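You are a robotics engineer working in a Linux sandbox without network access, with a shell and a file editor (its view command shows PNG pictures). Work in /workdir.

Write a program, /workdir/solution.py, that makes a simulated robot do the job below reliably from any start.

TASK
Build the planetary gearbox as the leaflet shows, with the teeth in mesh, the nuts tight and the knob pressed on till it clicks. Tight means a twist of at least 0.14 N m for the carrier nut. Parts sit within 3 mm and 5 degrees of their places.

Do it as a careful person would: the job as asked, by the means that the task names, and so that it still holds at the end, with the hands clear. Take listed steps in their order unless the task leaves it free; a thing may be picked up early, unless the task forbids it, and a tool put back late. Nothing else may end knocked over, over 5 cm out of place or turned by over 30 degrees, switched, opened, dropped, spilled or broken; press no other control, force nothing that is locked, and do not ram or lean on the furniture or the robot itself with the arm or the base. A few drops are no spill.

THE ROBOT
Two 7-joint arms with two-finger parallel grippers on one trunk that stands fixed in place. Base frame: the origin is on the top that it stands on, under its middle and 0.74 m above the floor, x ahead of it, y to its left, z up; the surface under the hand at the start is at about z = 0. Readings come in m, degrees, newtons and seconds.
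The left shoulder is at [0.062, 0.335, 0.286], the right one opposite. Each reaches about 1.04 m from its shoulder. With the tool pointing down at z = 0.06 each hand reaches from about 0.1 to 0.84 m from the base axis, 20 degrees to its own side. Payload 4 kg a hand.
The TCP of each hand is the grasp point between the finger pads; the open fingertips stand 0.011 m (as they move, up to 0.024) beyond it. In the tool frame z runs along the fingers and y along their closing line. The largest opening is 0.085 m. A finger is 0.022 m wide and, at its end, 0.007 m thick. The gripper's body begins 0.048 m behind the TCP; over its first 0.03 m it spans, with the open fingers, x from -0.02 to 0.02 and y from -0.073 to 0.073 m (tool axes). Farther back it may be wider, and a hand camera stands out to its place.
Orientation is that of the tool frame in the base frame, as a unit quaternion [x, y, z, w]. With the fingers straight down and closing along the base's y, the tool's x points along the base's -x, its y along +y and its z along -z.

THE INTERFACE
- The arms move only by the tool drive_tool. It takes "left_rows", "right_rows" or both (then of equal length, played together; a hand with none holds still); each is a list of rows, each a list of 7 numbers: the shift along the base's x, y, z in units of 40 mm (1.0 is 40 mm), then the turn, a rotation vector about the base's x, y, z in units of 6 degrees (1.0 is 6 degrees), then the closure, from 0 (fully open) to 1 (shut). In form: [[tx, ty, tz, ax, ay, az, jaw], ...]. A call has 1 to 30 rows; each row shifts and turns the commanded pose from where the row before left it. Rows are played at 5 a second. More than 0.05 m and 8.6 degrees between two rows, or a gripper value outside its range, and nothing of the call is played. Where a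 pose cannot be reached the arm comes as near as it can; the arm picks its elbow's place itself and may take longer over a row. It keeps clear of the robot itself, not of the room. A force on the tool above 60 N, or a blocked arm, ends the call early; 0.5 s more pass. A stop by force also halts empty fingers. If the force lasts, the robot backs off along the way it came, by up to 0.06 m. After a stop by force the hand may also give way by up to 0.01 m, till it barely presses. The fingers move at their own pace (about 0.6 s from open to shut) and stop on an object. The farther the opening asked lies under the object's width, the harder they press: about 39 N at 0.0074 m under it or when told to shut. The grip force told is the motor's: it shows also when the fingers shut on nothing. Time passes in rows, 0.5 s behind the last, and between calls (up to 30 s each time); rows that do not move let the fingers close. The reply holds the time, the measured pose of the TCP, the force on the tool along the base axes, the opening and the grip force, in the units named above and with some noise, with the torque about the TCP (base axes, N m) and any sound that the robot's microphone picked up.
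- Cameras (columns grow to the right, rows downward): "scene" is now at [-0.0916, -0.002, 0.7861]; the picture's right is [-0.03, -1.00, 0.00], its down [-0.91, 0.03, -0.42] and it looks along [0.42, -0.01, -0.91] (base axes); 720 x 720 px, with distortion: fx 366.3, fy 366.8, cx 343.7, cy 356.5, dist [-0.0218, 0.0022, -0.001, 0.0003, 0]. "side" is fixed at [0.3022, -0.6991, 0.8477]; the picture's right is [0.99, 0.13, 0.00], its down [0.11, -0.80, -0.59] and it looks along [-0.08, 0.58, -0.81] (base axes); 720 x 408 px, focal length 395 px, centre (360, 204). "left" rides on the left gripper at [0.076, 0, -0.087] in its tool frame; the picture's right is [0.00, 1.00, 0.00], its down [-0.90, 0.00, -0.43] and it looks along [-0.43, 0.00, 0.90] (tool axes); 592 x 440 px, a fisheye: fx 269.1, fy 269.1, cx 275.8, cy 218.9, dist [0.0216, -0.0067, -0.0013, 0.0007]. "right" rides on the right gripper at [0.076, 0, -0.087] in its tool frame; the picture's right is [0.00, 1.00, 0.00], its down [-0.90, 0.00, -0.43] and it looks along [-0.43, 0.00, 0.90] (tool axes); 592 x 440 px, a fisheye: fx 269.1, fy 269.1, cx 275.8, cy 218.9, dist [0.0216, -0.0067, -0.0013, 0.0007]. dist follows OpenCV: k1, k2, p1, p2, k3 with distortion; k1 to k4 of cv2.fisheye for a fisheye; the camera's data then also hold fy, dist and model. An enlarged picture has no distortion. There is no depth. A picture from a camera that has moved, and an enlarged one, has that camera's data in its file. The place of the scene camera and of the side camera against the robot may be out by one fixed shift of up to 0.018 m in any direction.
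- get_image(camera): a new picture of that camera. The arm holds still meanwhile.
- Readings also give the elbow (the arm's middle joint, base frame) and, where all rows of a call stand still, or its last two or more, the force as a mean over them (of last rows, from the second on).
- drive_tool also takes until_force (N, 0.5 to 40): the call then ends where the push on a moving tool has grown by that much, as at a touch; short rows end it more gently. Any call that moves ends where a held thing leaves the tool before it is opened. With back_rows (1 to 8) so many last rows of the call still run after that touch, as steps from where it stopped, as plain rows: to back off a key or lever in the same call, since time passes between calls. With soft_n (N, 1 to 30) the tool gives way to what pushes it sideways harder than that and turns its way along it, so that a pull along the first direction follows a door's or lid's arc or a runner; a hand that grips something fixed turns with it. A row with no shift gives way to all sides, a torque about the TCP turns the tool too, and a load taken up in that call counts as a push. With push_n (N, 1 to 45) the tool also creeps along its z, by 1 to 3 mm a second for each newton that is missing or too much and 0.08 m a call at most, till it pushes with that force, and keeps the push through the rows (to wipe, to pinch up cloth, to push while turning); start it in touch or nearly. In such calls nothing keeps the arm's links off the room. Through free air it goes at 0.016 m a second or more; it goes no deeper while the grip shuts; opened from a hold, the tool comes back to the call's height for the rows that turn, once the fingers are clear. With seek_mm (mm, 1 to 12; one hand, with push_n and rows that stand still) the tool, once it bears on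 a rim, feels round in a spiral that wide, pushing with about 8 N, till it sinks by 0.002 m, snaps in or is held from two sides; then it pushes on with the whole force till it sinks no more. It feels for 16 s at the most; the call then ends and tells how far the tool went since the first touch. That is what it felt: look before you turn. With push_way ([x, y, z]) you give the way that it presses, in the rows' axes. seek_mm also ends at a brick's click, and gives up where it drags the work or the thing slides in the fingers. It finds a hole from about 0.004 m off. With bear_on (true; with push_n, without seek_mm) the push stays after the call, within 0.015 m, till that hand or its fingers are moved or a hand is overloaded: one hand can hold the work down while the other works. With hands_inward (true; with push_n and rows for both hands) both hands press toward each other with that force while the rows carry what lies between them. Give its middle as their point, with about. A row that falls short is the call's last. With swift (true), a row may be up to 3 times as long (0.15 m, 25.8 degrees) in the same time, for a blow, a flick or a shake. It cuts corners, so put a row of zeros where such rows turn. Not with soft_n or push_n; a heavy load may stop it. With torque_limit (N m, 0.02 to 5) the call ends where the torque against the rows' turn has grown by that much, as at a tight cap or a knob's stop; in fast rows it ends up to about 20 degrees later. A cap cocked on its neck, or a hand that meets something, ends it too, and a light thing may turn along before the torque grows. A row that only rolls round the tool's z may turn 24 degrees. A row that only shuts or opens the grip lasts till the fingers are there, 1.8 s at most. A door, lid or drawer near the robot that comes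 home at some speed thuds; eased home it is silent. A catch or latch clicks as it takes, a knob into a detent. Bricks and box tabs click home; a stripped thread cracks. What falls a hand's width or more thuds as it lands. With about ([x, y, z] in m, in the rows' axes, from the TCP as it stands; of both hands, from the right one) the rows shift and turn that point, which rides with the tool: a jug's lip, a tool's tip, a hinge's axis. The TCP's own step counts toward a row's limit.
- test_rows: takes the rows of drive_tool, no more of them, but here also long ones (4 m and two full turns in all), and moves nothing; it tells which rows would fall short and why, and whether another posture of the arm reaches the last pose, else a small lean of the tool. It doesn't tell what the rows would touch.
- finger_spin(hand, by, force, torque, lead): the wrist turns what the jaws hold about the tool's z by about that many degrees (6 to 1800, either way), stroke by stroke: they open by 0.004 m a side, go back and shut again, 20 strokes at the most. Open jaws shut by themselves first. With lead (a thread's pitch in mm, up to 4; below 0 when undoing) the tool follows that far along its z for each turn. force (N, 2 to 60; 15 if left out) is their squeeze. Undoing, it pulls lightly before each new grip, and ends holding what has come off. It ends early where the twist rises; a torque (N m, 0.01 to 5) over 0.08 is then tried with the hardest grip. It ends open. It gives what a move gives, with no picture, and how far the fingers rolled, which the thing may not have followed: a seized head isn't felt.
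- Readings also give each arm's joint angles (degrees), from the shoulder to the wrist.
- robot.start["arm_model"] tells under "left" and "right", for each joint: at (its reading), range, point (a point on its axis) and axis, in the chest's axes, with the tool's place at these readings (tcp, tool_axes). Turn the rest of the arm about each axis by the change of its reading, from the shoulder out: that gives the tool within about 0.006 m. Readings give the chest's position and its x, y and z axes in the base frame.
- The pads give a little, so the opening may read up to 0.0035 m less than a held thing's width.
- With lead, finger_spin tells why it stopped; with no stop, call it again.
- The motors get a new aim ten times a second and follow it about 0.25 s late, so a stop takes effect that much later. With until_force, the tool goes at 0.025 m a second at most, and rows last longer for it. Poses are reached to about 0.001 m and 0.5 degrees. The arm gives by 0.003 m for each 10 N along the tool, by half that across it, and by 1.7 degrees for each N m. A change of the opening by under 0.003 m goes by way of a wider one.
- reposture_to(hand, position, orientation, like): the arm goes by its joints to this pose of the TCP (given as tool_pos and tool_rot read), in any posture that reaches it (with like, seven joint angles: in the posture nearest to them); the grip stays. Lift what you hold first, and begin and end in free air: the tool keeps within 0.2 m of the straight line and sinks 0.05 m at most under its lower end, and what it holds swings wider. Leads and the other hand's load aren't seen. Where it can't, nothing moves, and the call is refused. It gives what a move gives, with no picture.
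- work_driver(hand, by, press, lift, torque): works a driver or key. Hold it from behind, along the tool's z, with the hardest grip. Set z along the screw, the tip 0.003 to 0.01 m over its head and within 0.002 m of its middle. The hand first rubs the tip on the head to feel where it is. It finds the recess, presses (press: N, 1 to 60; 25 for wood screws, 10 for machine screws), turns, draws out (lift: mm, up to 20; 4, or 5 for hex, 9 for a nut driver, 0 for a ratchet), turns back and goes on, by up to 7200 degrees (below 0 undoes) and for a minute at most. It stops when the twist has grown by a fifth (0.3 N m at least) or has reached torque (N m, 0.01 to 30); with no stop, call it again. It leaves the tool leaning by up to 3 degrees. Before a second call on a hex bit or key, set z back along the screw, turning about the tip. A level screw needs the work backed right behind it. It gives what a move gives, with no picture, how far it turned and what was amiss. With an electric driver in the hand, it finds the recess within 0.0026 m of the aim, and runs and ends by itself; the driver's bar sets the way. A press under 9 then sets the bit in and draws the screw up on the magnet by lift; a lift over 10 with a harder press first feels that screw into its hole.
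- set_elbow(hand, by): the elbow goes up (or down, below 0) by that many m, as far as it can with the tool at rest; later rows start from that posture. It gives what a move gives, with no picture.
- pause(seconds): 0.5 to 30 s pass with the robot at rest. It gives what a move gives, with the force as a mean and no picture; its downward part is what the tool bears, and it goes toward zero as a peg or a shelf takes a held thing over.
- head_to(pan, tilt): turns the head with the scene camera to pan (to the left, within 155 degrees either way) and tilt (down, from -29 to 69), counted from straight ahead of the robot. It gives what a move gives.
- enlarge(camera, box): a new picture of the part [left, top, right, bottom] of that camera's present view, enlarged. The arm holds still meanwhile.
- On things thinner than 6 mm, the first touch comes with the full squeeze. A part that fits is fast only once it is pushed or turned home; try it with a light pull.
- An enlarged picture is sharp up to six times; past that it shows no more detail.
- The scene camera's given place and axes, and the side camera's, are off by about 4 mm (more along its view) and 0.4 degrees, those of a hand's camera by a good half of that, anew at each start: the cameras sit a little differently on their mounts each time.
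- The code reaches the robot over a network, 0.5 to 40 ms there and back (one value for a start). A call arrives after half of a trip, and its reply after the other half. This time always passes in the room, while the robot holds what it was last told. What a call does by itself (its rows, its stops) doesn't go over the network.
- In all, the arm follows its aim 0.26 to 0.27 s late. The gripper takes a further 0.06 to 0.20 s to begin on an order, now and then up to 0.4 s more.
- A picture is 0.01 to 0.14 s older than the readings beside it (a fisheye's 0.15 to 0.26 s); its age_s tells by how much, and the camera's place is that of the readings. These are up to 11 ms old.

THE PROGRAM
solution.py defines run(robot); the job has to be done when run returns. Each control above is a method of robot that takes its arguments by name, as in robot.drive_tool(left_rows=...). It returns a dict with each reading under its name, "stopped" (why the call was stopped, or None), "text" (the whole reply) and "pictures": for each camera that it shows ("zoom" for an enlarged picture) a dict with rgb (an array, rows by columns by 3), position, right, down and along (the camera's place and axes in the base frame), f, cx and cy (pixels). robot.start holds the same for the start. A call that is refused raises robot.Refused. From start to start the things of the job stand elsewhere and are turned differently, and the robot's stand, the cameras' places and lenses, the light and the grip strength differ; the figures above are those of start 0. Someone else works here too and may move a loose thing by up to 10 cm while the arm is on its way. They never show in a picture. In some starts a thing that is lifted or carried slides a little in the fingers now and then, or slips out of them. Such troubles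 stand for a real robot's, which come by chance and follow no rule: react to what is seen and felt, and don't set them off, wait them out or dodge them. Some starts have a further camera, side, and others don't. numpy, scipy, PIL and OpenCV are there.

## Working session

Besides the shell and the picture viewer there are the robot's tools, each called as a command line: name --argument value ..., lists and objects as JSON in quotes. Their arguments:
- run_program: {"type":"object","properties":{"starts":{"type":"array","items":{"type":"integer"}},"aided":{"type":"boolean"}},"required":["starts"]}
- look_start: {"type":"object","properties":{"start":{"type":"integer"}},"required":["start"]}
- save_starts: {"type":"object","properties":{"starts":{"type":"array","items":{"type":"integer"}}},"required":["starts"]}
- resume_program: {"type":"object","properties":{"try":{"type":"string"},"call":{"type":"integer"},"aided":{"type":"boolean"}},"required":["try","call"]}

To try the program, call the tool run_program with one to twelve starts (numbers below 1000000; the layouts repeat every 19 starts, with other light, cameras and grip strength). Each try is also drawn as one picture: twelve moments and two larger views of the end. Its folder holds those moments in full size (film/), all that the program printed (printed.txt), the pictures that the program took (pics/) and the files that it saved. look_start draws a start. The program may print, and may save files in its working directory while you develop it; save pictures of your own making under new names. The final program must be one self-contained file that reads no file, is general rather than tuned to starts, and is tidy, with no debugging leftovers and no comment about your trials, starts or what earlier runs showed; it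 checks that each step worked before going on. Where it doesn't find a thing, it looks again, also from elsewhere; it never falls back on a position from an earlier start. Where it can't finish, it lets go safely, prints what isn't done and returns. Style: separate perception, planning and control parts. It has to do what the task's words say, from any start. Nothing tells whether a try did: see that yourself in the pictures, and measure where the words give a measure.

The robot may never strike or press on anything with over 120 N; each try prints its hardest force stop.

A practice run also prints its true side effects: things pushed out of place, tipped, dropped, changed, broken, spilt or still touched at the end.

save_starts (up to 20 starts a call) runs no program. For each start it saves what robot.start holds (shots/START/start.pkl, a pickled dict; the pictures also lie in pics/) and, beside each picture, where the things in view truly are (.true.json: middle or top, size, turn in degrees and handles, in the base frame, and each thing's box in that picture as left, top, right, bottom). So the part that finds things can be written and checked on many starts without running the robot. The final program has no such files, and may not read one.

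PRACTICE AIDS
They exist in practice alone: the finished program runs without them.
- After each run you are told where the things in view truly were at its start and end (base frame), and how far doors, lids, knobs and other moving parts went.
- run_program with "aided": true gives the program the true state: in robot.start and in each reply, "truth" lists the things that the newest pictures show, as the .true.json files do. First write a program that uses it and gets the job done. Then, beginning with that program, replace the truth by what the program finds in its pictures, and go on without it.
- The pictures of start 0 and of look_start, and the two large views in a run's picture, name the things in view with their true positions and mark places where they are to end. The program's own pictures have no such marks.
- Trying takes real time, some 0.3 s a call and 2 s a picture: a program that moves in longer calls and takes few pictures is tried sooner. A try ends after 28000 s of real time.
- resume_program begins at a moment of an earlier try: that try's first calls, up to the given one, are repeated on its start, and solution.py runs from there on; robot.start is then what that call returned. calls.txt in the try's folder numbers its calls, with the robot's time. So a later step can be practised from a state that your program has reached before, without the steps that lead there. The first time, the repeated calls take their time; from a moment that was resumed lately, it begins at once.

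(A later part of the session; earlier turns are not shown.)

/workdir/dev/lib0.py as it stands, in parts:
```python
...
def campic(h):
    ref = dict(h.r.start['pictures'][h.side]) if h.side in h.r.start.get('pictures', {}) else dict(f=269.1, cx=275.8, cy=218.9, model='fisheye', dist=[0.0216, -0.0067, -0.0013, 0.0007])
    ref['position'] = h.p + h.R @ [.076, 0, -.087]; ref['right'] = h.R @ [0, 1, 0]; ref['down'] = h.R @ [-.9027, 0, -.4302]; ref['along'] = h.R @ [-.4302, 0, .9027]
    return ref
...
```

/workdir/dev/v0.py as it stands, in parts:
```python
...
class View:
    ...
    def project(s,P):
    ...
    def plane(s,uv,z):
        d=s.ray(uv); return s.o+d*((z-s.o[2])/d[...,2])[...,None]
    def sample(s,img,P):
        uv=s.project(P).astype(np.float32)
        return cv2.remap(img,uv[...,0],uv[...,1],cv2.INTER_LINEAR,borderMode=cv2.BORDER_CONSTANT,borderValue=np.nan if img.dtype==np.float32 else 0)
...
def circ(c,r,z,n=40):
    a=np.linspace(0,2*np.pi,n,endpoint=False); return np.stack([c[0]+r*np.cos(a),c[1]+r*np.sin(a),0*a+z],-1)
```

View /workdir/pics/a.png

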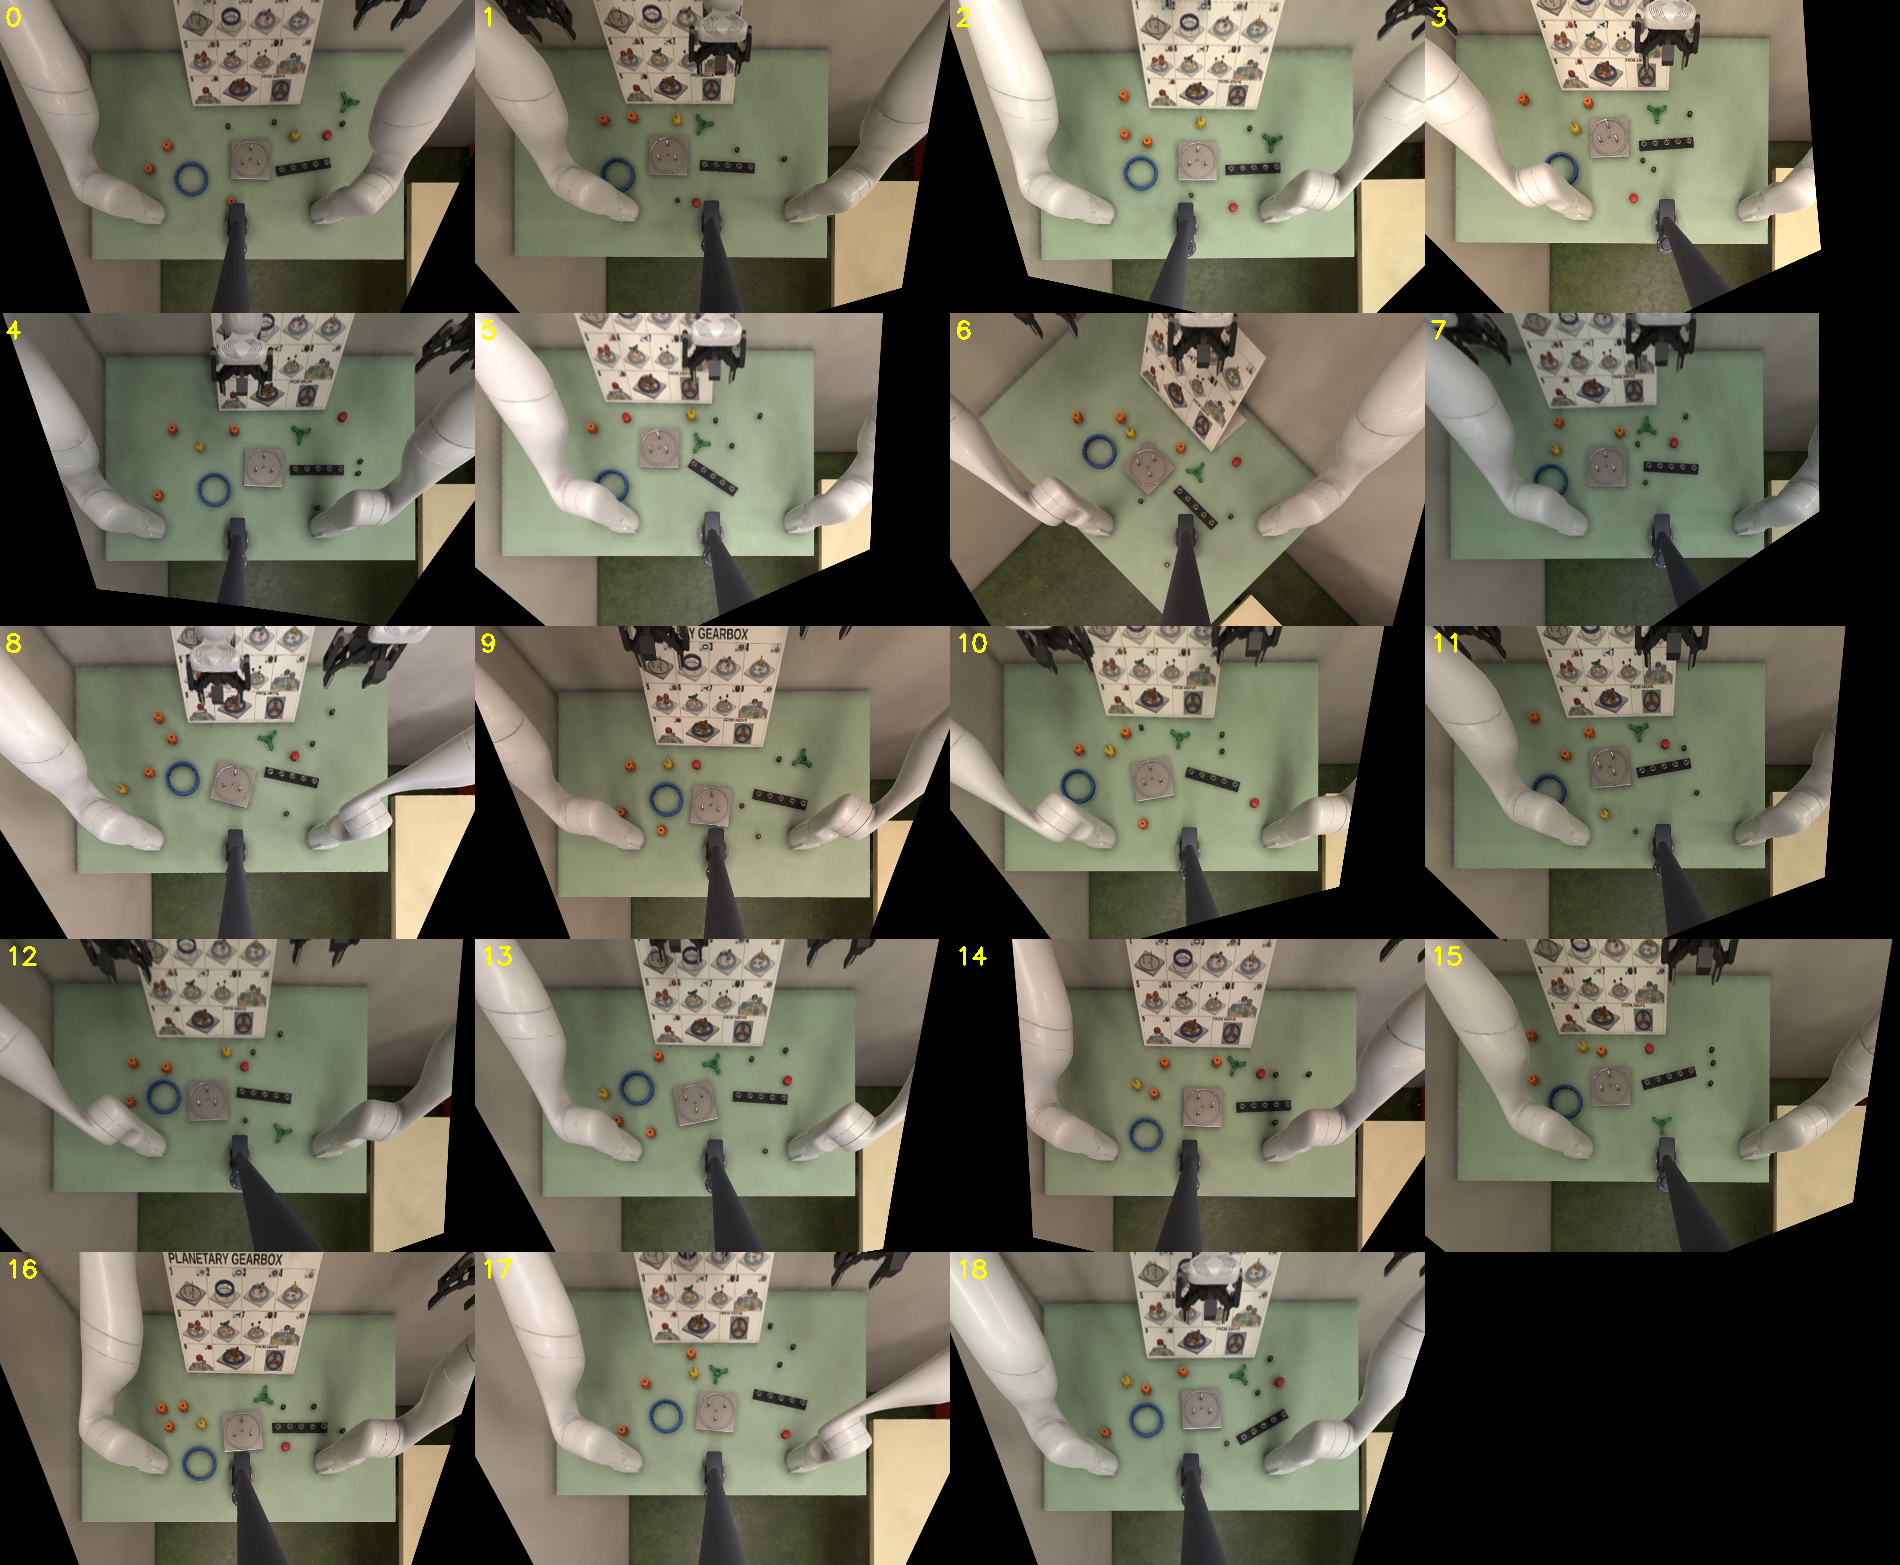

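```bash
cd /workdir; python - <<'E'
import pickle,numpy as np,sys,json,glob
sys.path.insert(0,'dev')
from v0 import *
tiles=[]
for n in (0,7,14,6):
    s=pickle.load(open(f'shots/{n}/start.pkl','rb')); v=View(s['pictures']['side'])
    im=cv2.resize(v.rgb,None,fx=1.4,fy=1.4,interpolation=cv2.INTER_CUBIC)
    pan=np.radians(s['head pan, tilt'][0]); d=np.array([np.cos(pan),np.sin(pan),0])
    for z in np.arange(0,.5,.1):
        for a in (-.1,-.05,0,.05,.1):
            u=v.project(a*d+[0,0,z])*1.4; cv2.circle(im,(int(u[0]),int(u[1])),2,(255,0,0) if a==0 else (0,255,255),-1)
    cv2.putText(im,str(n),(5,25),0,.8,(255,255,0),2); tiles.append(im); print(n,v.o,s['head pan, tilt'])
cv2.imwrite('pics/a.png',np.vstack([np.hstack(tiles[i:i+2]) for i in range(0,4,2)])[...,::-1])
E
```

```text
0 [ 0.302 -0.699  0.848] [-1.7, 65.3]
7 [ 0.614 -0.315  0.774] [35.1, 54.6]
14 [ 0.113 -1.07   0.961] [-14.1, 68.8]
6 [-0.417 -0.125  0.635] [9.0, 69.0]
```

View /workdir/pics/a.png

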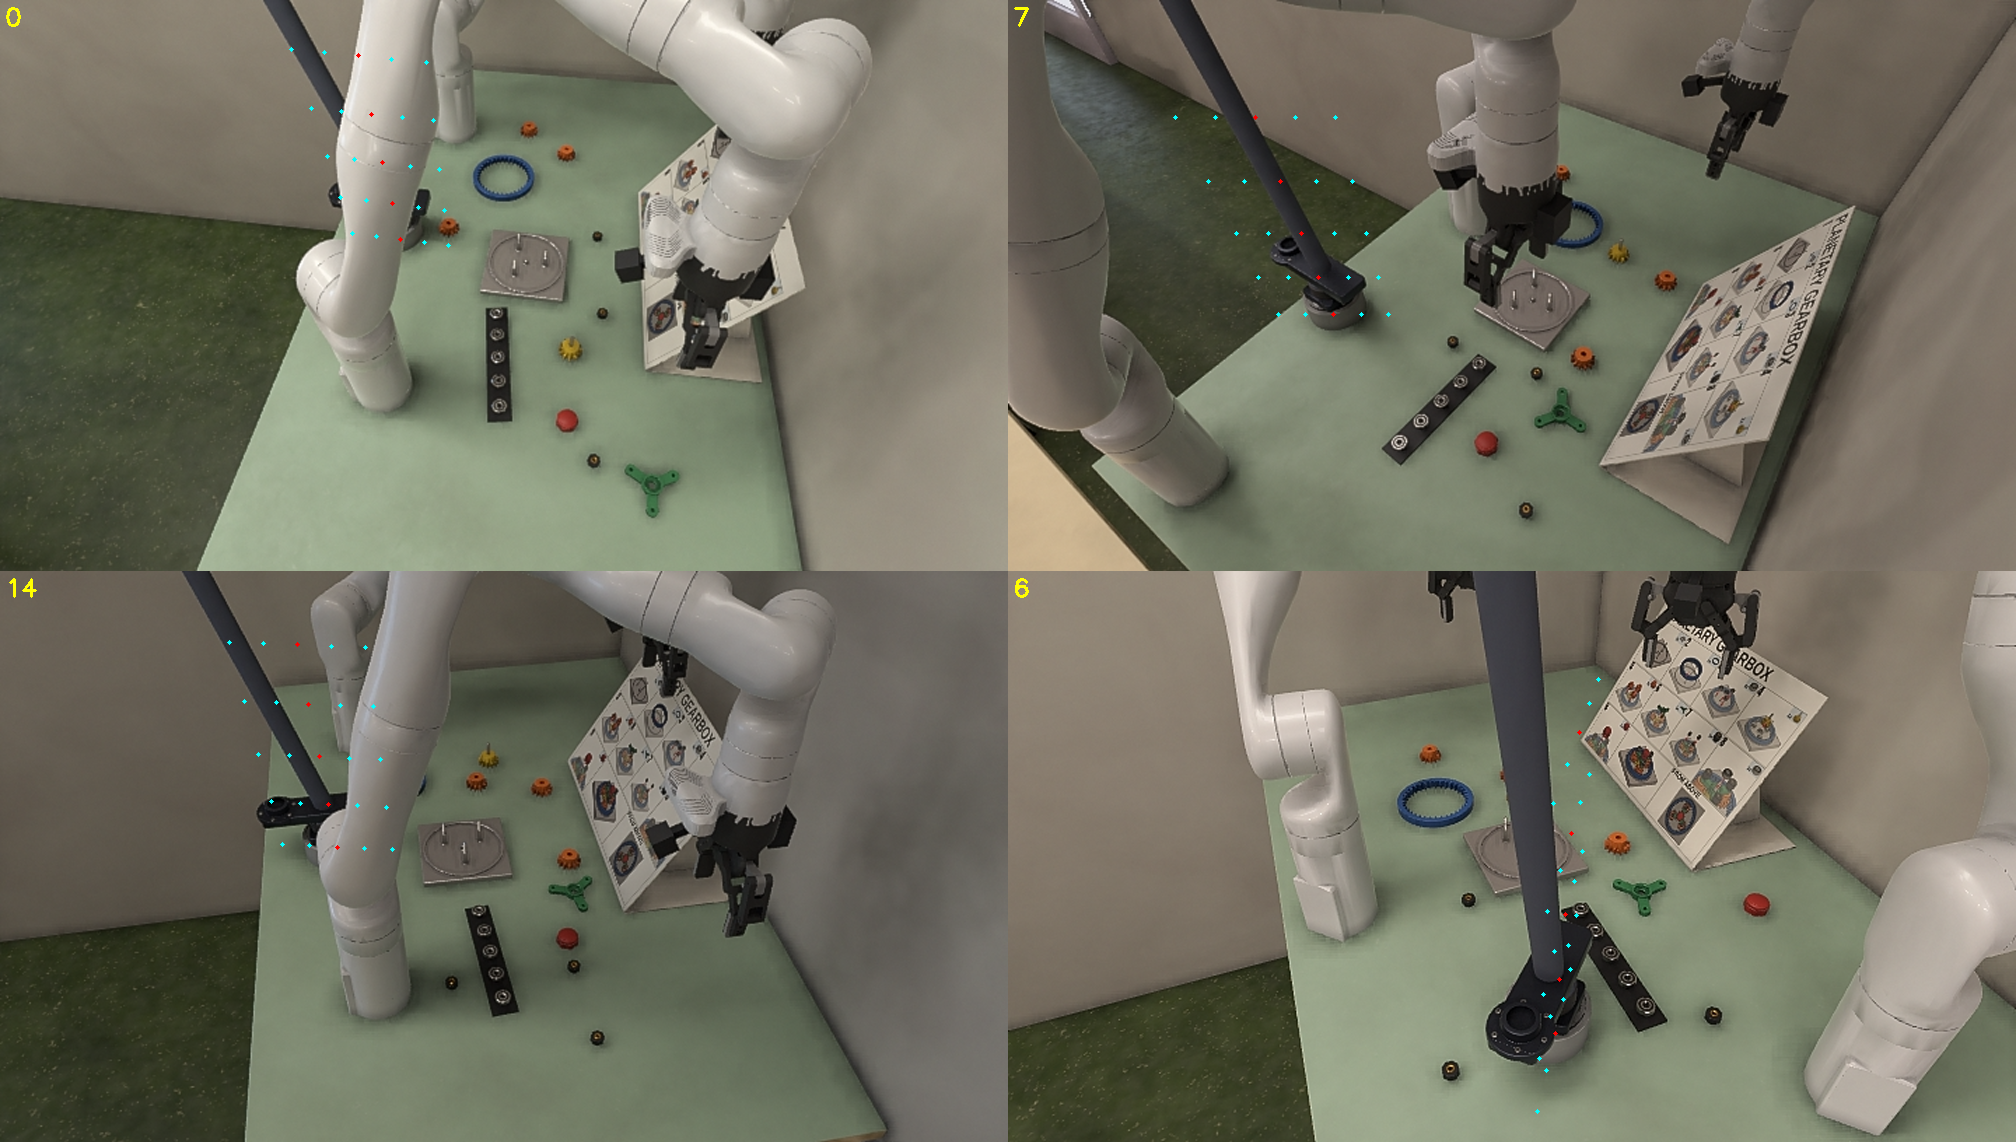

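```bash
cd /workdir
grep -n -B4 -A2 "left the tool\|held thing" runs/006_start0/printed.txt | cut -c1-220 | head -40
```

```text
31- right t 45.2 p [219.  129.4  31.3] err [2.  0.  0.8] [ 0.19  0.17 -0.21] w 0.0148 28.8 F [-0.3  1.5  0. ] T [-0.03 -0.02  0.03] stop None
32-grip off [ 0.85703715 -0.04552251 -0.13818289]
33- right t 46.2 p [218.5 129.7  41.2] err [1.5 0.3 0.7] [ 0.11  0.03 -0.21] w 0.0148 28.6 F [ 0.  -1.  -0.7] T [-0.02 -0.03 -0.03] stop None
34- right t 47.8 p [218.6 129.2 116.7] err [ 1.6 -0.2  1.7] [ 0.11  0.03 -0.21] w 0.0148 28.7 F [ 0.5  0.1 -0.3] T [-0.02 -0.03  0.01] stop None
35: right t 50.3 p [ 293.7 -101.7  112.6] err [ 1.3  0.5 -2.4] [ 0.19  0.17 -0.21] w 0.0061 0.0 F [ 0.8  1.  -0.2] T [-0.02  0.05  0.01] stop stopped in row 7 (right hand): the held thing left the tool; the commanded pos
36-[ 49.  20.   6. 125.  -4.  35. -12.]
37: right t 51.0 p [ 294.1 -101.4  112.7] err [ 1.7  0.8 59.4] [0. 0. 0.] w 0.0061 0.0 F [-0.6  0.8  1.1] T [-0.03  0.02  0.03] stop stopped in row 1 (right hand): the held thing left the tool; the commanded pose is now 
38- right t 52.0 p [ 292.  -102.2   82.9] err [-1.2 -0.4 -0.1] [-0.08 -0.14 -0.  ] w 0.0061 0.2 F [-0.4  0.5  0.2] T [0.02 0.   0.04] stop None
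39- right t 53.0 p [ 291.4 -100.4   67.6] err [-2.   1.4 -0.6] [0. 0. 0.] w 0.0061 0.1 F [1.1 1.1 0. ] T [-0.02  0.02  0.01] stop None
--
63- left t 82.9 p [ 223.4 -172.7  115.7] err [-1.9 -0.4  0.7] [-0.16 -0.03  0.09] w 0.022 38.1 F [-0.7  0.1 -1.4] T [-0.01  0.01  0.04] stop None
64- left t 84.3 p [265.3 -53.7 115.6] err [ 0.8 -2.9  0.6] [-0.16 -0.04 -0.04] w 0.022 38.7 F [ 0.4  0.7 -0.3] T [-0.03  0.    0.  ] stop None
65-[ 61.  30.  -1. 105.   1.  44.  -1.]
66- left t 85.9 p [265.4 -53.8  51.3] err [ 0.9 -3.   1.7] [-0.06 -0.1  -0.14] w 0.0109 0.1 F [ 0.3 -0.2  3.7] T [ 0.   -0.02  0.  ] stop None
67: left t 86.8 p [264.9 -53.5  50.8] err [ 0.8 -4.2  2. ] [-0.02 -0.26 -0.04] w 0.0127 0.0 F [ 0.2 -0.2 -0.6] T [ 0.   -0.01  0.01] stop stopped in row 2 (left hand): the held thing left the tool; the commanded pose is 
68- left t 87.7 p [265.1 -53.   51.1] err [ 0.4 -0.8  0.9] [-0.06 -0.1  -0.  ] w 0.0131 0.1 F [ 0.2 -0.6 -0.1] T [-0.01  0.01  0.01] stop None
69- left t 88.7 p [264.9 -52.   51.2] err [ 0.5 -0.9  1.7] [-0.06 -0.1  -0.  ] w 0.0131 0.1 F [ 0.2 -1.   0.7] T [ 0.    0.   -0.01] stop None
```

View /workdir/runs/006_start0/film.png

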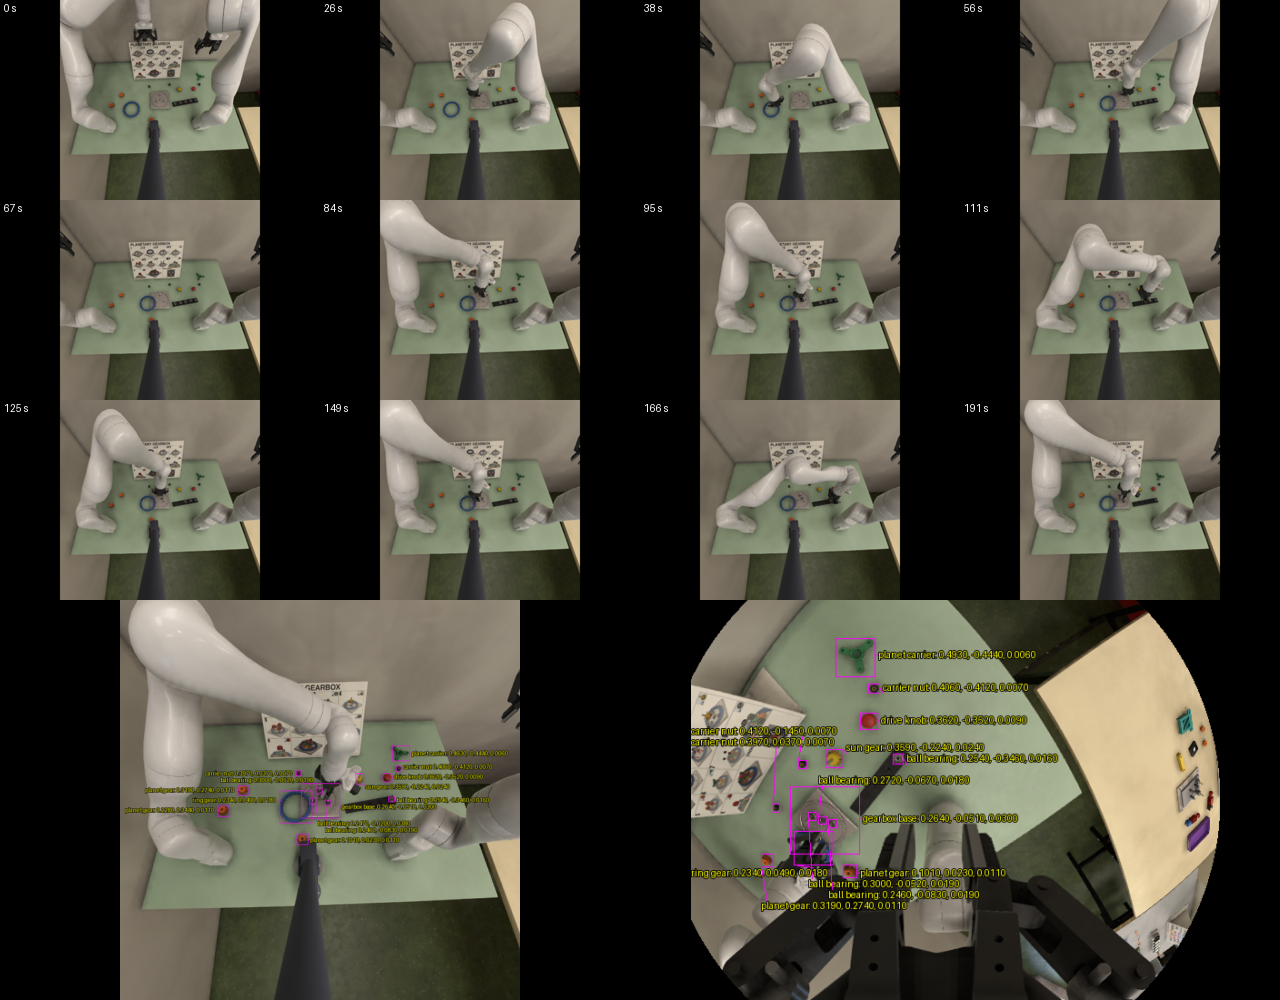

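```bash
cd /workdir; python - <<'E'
import pickle,numpy as np,sys,json,glob,collections
sys.path.insert(0,'dev')
from v0 import *
S=collections.defaultdict(list)
for n in range(19):
  s=pickle.load(open(f'shots/{n}/start.pkl','rb'))
  for cam in ('scene','left','right'):
    v=View(s['pictures'][cam]); T=json.load(open(glob.glob(f'shots/{n}/pics/*{cam}.true.json')[0]))['things']
    img=v.rgb.astype(np.float32)
    X,Y=np.meshgrid(np.arange(.1,.5,.004),np.arange(-.3,.4,.004)); px=v.sample(img,np.stack([X,Y,0*X],-1)).reshape(-1,3); px=px[np.isfinite(px).all(1)]
    if len(px)<500: continue
    L=np.log(px+8); g=(L[:,1]-L[:,0]>.04)&(L[:,1]-L[:,2]>.04)&(px[:,1]>60)
    if g.sum()<300: continue
    t=np.median(L[g],0); S['table '+cam].append([t[0]-t[1],t[2]-t[1],t[1]])
    d=L[g]-t; S['spread'].append([np.percentile(abs(d[:,0]-d[:,1]),95),np.percentile(abs(d[:,2]-d[:,1]),95),np.percentile(d[:,1],3)])
    for th in T:
        r,z={'gearbox base':(.055,.014),'ring gear':(.062,.015),'planet gear':(.011,.02),'sun gear':(.012,.02),'drive knob':(.008,.016),'carrier nut':(.006,.012),'planet carrier':(.02,.007),'ball bearing':(.017,.008)}.get(th['name'],(0,0))
        if not r: continue
        b=th['box']; cx,cy=(b[0]+b[2])//2,(b[1]+b[3])//2
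        P=circ(th['centre'],r,z,60); u=v.project(P); u+=np.array([cx,cy])-v.project(np.array(th['centre'])) if cam=='scene' else 0
        p=cv2.remap(img,u[None,:,0].astype(np.float32),u[None,:,1].astype(np.float32),cv2.INTER_LINEAR)[0]
        d=np.log(p+8)-t; f=np.stack([d[:,0]-d[:,1],d[:,2]-d[:,1],d.max(1)],-1)
        if th['name']=='planet carrier': f=f[np.argsort(f[:,0])[:10]]
        if th['name']=='ball bearing': f=f[np.argsort(f[:,2])[:15]]
        S[th['name']].append(np.median(f,0))
for k,a in S.items(): print(k.ljust(16),len(a),*[np.round(np.percentile(a,q,axis=0),2) for q in (5,25,50,75,95)])
E
python - <<'E'
import pickle,numpy as np,sys
sys.path.insert(0,'/workdir/dev')
from v0 import *
L=pickle.load(open('/workdir/runs/005_start0/log.pkl','rb')); print([(p['tag'],p['rgb'].shape[0],round(p['f'])) for p in L]); print({k:v for k,v in L[0].items() if k!='rgb'})
s=pickle.load(open('/workdir/shots/3/start.pkl','rb'))
for c in ('scene','left'): print({k:v for k,v in s['pictures'][c].items() if k!='rgb'})
print(list(s)); print(s['text'][-600:])
E
```

```text
[('base', 592, 609), ('pins', 592, 1058), ('base', 592, 609), ('pins', 592, 1080), ('base', 592, 617), ('pins', 592, 1053), ('base', 592, 613), ('pins', 592, 1058), ('base', 592, 608), ('pins', 592, 1079), ('base', 592, 613), ('pins', 592, 1066), ('base', 592, 613), ('pins', 592, 1063), ('base', 592, 609), ('pins', 592, 1088), ('ring', 592, 707), ('ring', 592, 719), ('ring', 592, 717), ('planet', 592, 1908), ('planet', 592, 1934), ('planet', 592, 1911), ('sun', 592, 1444), ('sun', 592, 1461), ('sun', 592, 1491), ('nut', 592, 2208), ('nut', 592, 2208), ('nut', 592, 2208), ('knob', 592, 1911), ('knob', 592, 1908), ('knob', 592, 1934), ('carrier', 592, 1028), ('carrier', 592, 1027), ('carrier', 592, 1053), ('bearing',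 592, 2208), ('bearing', 592, 2208), ('bearing', 592, 2208), ('fingers', 592, 529)]
{'position': array([0.308, 0.011, 0.207]), 'right': array([ 0.806, -0.592,  0.   ]), 'down': array([-0.535, -0.728,  0.429]), 'along': array([-0.254, -0.346, -0.903]), 'f': 609.0, 'cx': 296.8, 'cy': 343.4, 'age_s': 0.219, 'tp': array([ 0.264, -0.051,  0.12 ]), 'tR': array([[ 0.591,  0.806,  0.   ],
       [ 0.806, -0.591,  0.   ],
       [ 0.   ,  0.   , -1.   ]]), 'tag': 'base', 'side': 'right', 'w': 0.085}
{'position': array([-0.099,  0.029,  0.785]), 'right': array([ 0.43 , -0.903,  0.   ]), 'down': array([-0.824, -0.392, -0.408]), 'along': array([ 0.369,  0.176, -0.913]), 'f': 392.1, 'cx': 343.7, 'cy': 356.5, 'fy': 392.7, 'dist': array([-0.022,  0.002, -0.001,  0.   ,  0.   ]), 'model': 'radial', 'age_s': 0.052}
{'position': array([0.366, 0.594, 0.374]), 'right': array([-0.002,  1.   ,  0.   ]), 'down': array([0.903, 0.002, 0.43 ]), 'along': array([ 0.43 ,  0.001, -0.903]), 'f': 269.1, 'cx': 275.8, 'cy': 218.9, 'fy': 269.1, 'dist': array([ 0.022, -0.007, -0.001,  0.001]), 'model': 'fisheye', 'age_s': 0.214}
['stopped', 'text', 't', 'left_tool_pos', 'left_tool_rot', 'left_contact_force', 'left_ft_torque', 'left_grip_width', 'left_finger_force', 'left_joint angles', 'left_elbow', 'right_tool_pos', 'right_tool_rot', 'right_contact_force', 'right_ft_torque', 'right_grip_width', 'right_finger_force', 'right_joint angles', 'right_elbow', 'chest position', 'chest axes', 'head pan, tilt', 'pictures', 'arm_model']
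[0.0, 0.02, -0.02]
left_grip_width: 0.0854
left_finger_force: 0.0
left_joint angles: [-18.8, 23.0, 24.2, 82.7, -9.5, 76.3, -136.5]
left_elbow: [0.2157, 0.3884, 0.6726]
right_tool_pos: [0.3757, 0.017, 0.2802]
right_tool_rot: [0.0, 1.0, 0.0, 0.0]
right_contact_force: [0.5, -0.4, -0.5]
right_ft_torque: [0.02, 0.0, 0.0]
right_grip_width: 0.0852
right_finger_force: 0.1
right_joint angles: [47.4, 23.2, -0.2, 82.0, 0.1, 74.8, 132.4]
right_elbow: [0.1733, -0.209, 0.6743]
chest position: [-0.0001, -0.0, 0.2857]
chest axes: [[1.0, 0.0, 0.0], [0.0, 1.0, 0.0], [0.0, 0.0, 1.0]]
head pan, tilt: [25.5, 65.9]Traceback (most recent call last):
  File "<stdin>", line 19, in <module>
KeyError: 'box'
```

```bash
cd /workdir; python - <<'E'
import pickle,numpy as np,sys,json,glob,collections
sys.path.insert(0,'dev')
from v0 import *
S=collections.defaultdict(list)
for n in range(19):
  s=pickle.load(open(f'shots/{n}/start.pkl','rb'))
  for cam in ('scene','left','right'):
    v=View(s['pictures'][cam]); T=json.load(open(glob.glob(f'shots/{n}/pics/*{cam}.true.json')[0]))['things']
    img=v.rgb.astype(np.float32)
    X,Y=np.meshgrid(np.arange(.1,.5,.004),np.arange(-.3,.4,.004)); px=v.sample(img,np.stack([X,Y,0*X],-1)).reshape(-1,3); px=px[np.isfinite(px).all(1)]
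    if len(px)<500: continue
    L=np.log(px+8); g=(L[:,1]-L[:,0]>.04)&(L[:,1]-L[:,2]>.04)&(px[:,1]>60)
    if g.sum()<300: continue
    t=np.median(L[g],0); S['table '+cam].append([t[0]-t[1],t[2]-t[1],t[1]])
    d=L[g]-t; S['spread'].append([np.percentile(abs(d[:,0]-d[:,1]),95),np.percentile(abs(d[:,2]-d[:,1]),95),np.percentile(d[:,1],3)])
    for th in T:
        r,z={'gearbox base':(.055,.014),'ring gear':(.062,.015),'planet gear':(.011,.02),'sun gear':(.012,.02),'drive knob':(.008,.016),'carrier nut':(.006,.012),'planet carrier':(.02,.007),'ball bearing':(.017,.008)}.get(th['name'],(0,0))
        if not r or 'box' not in th: continue
        b=th['box']; cx,cy=(b[0]+b[2])/2-.5,(b[1]+b[3])/2-.5
        P=circ(th['centre'],r,z,60); u=v.project(P); u+=np.array([cx,cy])-v.project(np.array(th['centre'])) if cam=='scene' else 0
        p=cv2.remap(img,u[None,:,0].astype(np.float32),u[None,:,1].astype(np.float32),cv2.INTER_LINEAR)[0]
        d=np.log(p+8)-t; f=np.stack([d[:,0]-d[:,1],d[:,2]-d[:,1],d.max(1)],-1)
        if th['name']=='planet carrier': f=f[np.argsort(f[:,0])[:10]]
        if th['name']=='ball bearing': f=f[np.argsort(f[:,2])[:15]]
        S[th['name']].append(np.median(f,0))
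np.set_printoptions(precision=2)
for k,a in S.items(): print(k.ljust(16),len(a),*[np.round(np.percentile(a,q,axis=0),2) for q in (0,10,50,90,100)])
E
```

```text
table scene      18 [-0.14 -0.24  4.75] [-0.1  -0.23  4.81] [-0.07 -0.21  4.95] [-0.05 -0.17  5.15] [-0.04 -0.16  5.18]
spread           49 [ 0.01  0.02 -0.54] [ 0.01  0.02 -0.46] [ 0.02  0.03 -0.33] [ 0.06  0.05 -0.24] [ 0.43  0.28 -0.2 ]
gearbox base     49 [ 0.05  0.08 -2.89] [ 0.1   0.1  -2.66] [0.15 0.12 0.  ] [0.16 0.19 0.34] [0.23 0.21 0.6 ]
ring gear        47 [-0.26  0.12 -3.03] [-0.25  0.19 -2.75] [-0.16  0.49 -0.2 ] [0.07 0.56 0.04] [0.12 0.58 0.1 ]
ball bearing     236 [ 0.04 -0.01 -3.03] [ 0.07  0.08 -2.81] [ 0.12  0.12 -1.21] [ 0.14  0.21 -0.91] [ 0.22  0.24 -0.54]
sun gear         47 [ 0.07 -0.95 -2.85] [ 0.21 -0.91 -0.07] [ 0.27 -0.79  0.1 ] [ 0.29 -0.45  0.24] [0.36 0.2  0.36]
planet gear      129 [ 0.05 -0.6  -3.03] [ 0.08 -0.51 -2.68] [ 0.68 -0.45  0.22] [0.72 0.19 0.34] [0.77 0.27 0.6 ]
planet carrier   48 [-0.62 -0.5  -2.75] [-0.55 -0.32 -0.9 ] [-0.47 -0.26 -0.54] [-0.32 -0.19 -0.3 ] [ 0.15  0.2  -0.18]
carrier nut      135 [ 0.05 -0.3  -3.03] [ 0.07 -0.19 -2.72] [ 0.17 -0.09 -0.78] [ 0.22  0.2  -0.42] [ 0.29  0.27 -0.05]
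drive knob       45 [ 0.05 -0.04 -3.04] [ 0.07  0.01 -2.76] [1.07 0.03 0.09] [1.13 0.2  0.18] [1.21 0.27 0.36]
table left       16 [-0.1  -0.24  4.9 ] [-0.1  -0.21  4.94] [-0.07 -0.19  5.03] [-0.05 -0.18  5.18] [-0.05 -0.15  5.26]
table right      15 [-0.15 -0.27  4.93] [-0.14 -0.24  4.95] [-0.07 -0.21  5.08] [-0.05 -0.16  5.2 ] [-0.05 -0.14  5.27]
```

```bash
mkdir -p /workdir/src; cd /workdir; cat > /tmp/dims.py <<'E'
import pickle,numpy as np,sys
sys.path.insert(0,'/workdir/dev')
from v0 import *
L=pickle.load(open('/workdir/runs/005_start0/log.pkl','rb')); fix=np.load('/tmp/x.npy')[5:]
def fit(tag,c,rims,polys=None):
    vs=[View(p,fix) for p in L if p['tag']==tag]; out=[]
    for (dx,dy,r,z) in rims:
        x=np.array([c[0]+dx,c[1]+dy,r,z]); a=np.linspace(0,2*np.pi,72,endpoint=False); N=np.stack([np.cos(a),np.sin(a),0*a],-1)
        for w in (.0012,.0007,.0005):
            obs=[]
            for v in vs:
                img=np.log(v.rgb.astype(np.float32)+10); P=N*x[2]+[x[0],x[1],x[3]]; t=np.linspace(-w,w,31)
                pr=v.sample(img,P[:,None]+t[None,:,None]*N[:,None]); g=np.linalg.norm(gaussian_filter1d(np.nan_to_num(pr),1.5,axis=1,order=1,mode='nearest'),axis=2)
                k=g.argmax(1); ok=(k>0)&(k<30); obs.append((v,v.project(P+t[k][:,None]*N)[ok],g.max(1)[ok]/(t[1]-t[0])*1e-3))
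            def res(x): return np.concatenate([np.linalg.norm(v.plane(u,x[3])[:,:2]-x[:2],axis=1)-x[2] for v,u,_ in obs])*1e3
            x=least_squares(res,x,loss='cauchy',f_scale=.1,x_scale=1e-3).x
        e=res(x); print(tag,'%.1f/%.1f'%(r*1e3,z*1e3),'->',np.round((x-[c[0],c[1],0,0])*1e3,2),'inl',round((abs(e)<.15).sum()/216,2),'grad',np.round(np.percentile(np.concatenate([o[2] for o in obs]),[20,50]),2))
m=1e-3
fit('carrier',(.4923,-.4352),[(0,0,14.9*m,11*m),(0,0,11.8*m,11*m),(-.6*m,-36*m,3.1*m,7*m),(-.6*m,-36*m,8.2*m,7*m),(31.5*m,17.5*m,3.1*m,7*m),(-30.9*m,18.5*m,3.1*m,7*m),(0,0,5.5*m,4*m)])
fit('sun',(.3587,-.2237),[(0,0,14*m,22*m),(0,0,2.7*m,48*m)])
fit('nut',(.41125,-.14405),[(0,0,4.3*m,14.4*m),(0,0,2.66*m,14.4*m),(0,0,9.4*m,14*m)])
fit('knob',(.362,-.35205),[(0,0,16*m,16*m),(0,0,13*m,17.5*m)])
fit('bearing',(.22462,-.17239),[(0,0,6.3*m,19*m),(0,0,9.08*m,19*m),(0,0,11*m,18.5*m),(0,0,4*m,18.5*m)])
fit('ring',(.18984,.18085),[(0,0,66*m,15*m),(0,0,57.7*m,15*m)])
p=[p for p in L if p['tag']=='planet'][0]; c=p['tp']; print(c)
fit('planet',c[:2],[(0,0,14*m,22*m),(0,0,4.5*m,22*m)])
ims=[cv2.resize(p['rgb'],(330,330)) for p in L if p['tag'] in('planet','sun','nut','knob','bearing','ring')]
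cv2.imwrite('/workdir/pics/a.png',np.vstack([np.hstack(ims[i::3]) for i in range(3)])[...,::-1])
E
python /tmp/dims.py
```

```text
carrier 14.9/11.0 -> [ 0.67  0.12 14.95 11.79] inl 0.55 grad [0.86 1.51]
carrier 11.8/11.0 -> [ 0.1  -0.28 11.91 10.92] inl 0.51 grad [0.86 2.  ]
carrier 3.1/7.0 -> [ -0.44 -36.25   2.77   7.13] inl 0.79 grad [0.86 4.98]
carrier 8.2/7.0 -> [ -0.41 -36.16   8.25   7.8 ] inl 0.56 grad [0.3  1.22]
carrier 3.1/7.0 -> [31.94 17.57  2.8   7.31] inl 0.69 grad [0.41 3.44]
carrier 3.1/7.0 -> [-30.75  18.66   2.77   7.38] inl 0.74 grad [0.51 3.49]
carrier 5.5/4.0 -> [0.32 0.02 5.47 4.58] inl 0.62 grad [0.55 1.13]
sun 14.0/22.0 -> [-0.2  -0.03 13.61 22.37] inl 0.42 grad [0.68 1.53]
sun 2.7/48.0 -> [ 0.16  0.05  2.58 48.43] inl 0.53 grad [0.55 1.34]
nut 4.3/14.4 -> [-0.01  0.03  4.31 14.96] inl 0.74 grad [3.58 6.27]
nut 2.7/14.4 -> [ 0.04 -0.02  2.67 14.85] inl 0.7 grad [6.86 9.13]
nut 9.4/14.0 -> [-0.14 -0.11  9.37 14.64] inl 0.32 grad [2.19 4.87]
knob 16.0/16.0 -> [ 0.1   0.08 15.93 15.99] inl 0.61 grad [1.42 2.81]
knob 13.0/17.5 -> [-0.05 -0.14 12.96 18.24] inl 0.6 grad [0.69 1.15]
bearing 6.3/19.0 -> [-0.01  0.02  6.29 19.6 ] inl 0.71 grad [4.71 7.36]
bearing 9.1/19.0 -> [-0.01  0.03  9.09 19.63] inl 0.71 grad [4.71 7.09]
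bearing 11.0/18.5 -> [-0.02  0.03 10.97 18.85] inl 0.59 grad [1.56 5.33]
bearing 4.0/18.5 -> [ 0.05 -0.09  3.99 18.72] inl 0.58 grad [1.09 4.24]
ring 66.0/15.0 -> [ 0.07  0.07 65.98 14.53] inl 0.48 grad [0.83 1.22]
ring 57.7/15.0 -> [-0.07 -0.18 57.7  15.08] inl 0.45 grad [1.08 1.85]
[0.318 0.272 0.093]
planet 14.0/22.0 -> [ 0.65  1.36 14.08 22.17] inl 0.36 grad [0.28 0.94]
planet 4.5/22.0 -> [ 0.86  1.24  4.28 22.66] inl 0.4 grad [1.17 3.93]
```

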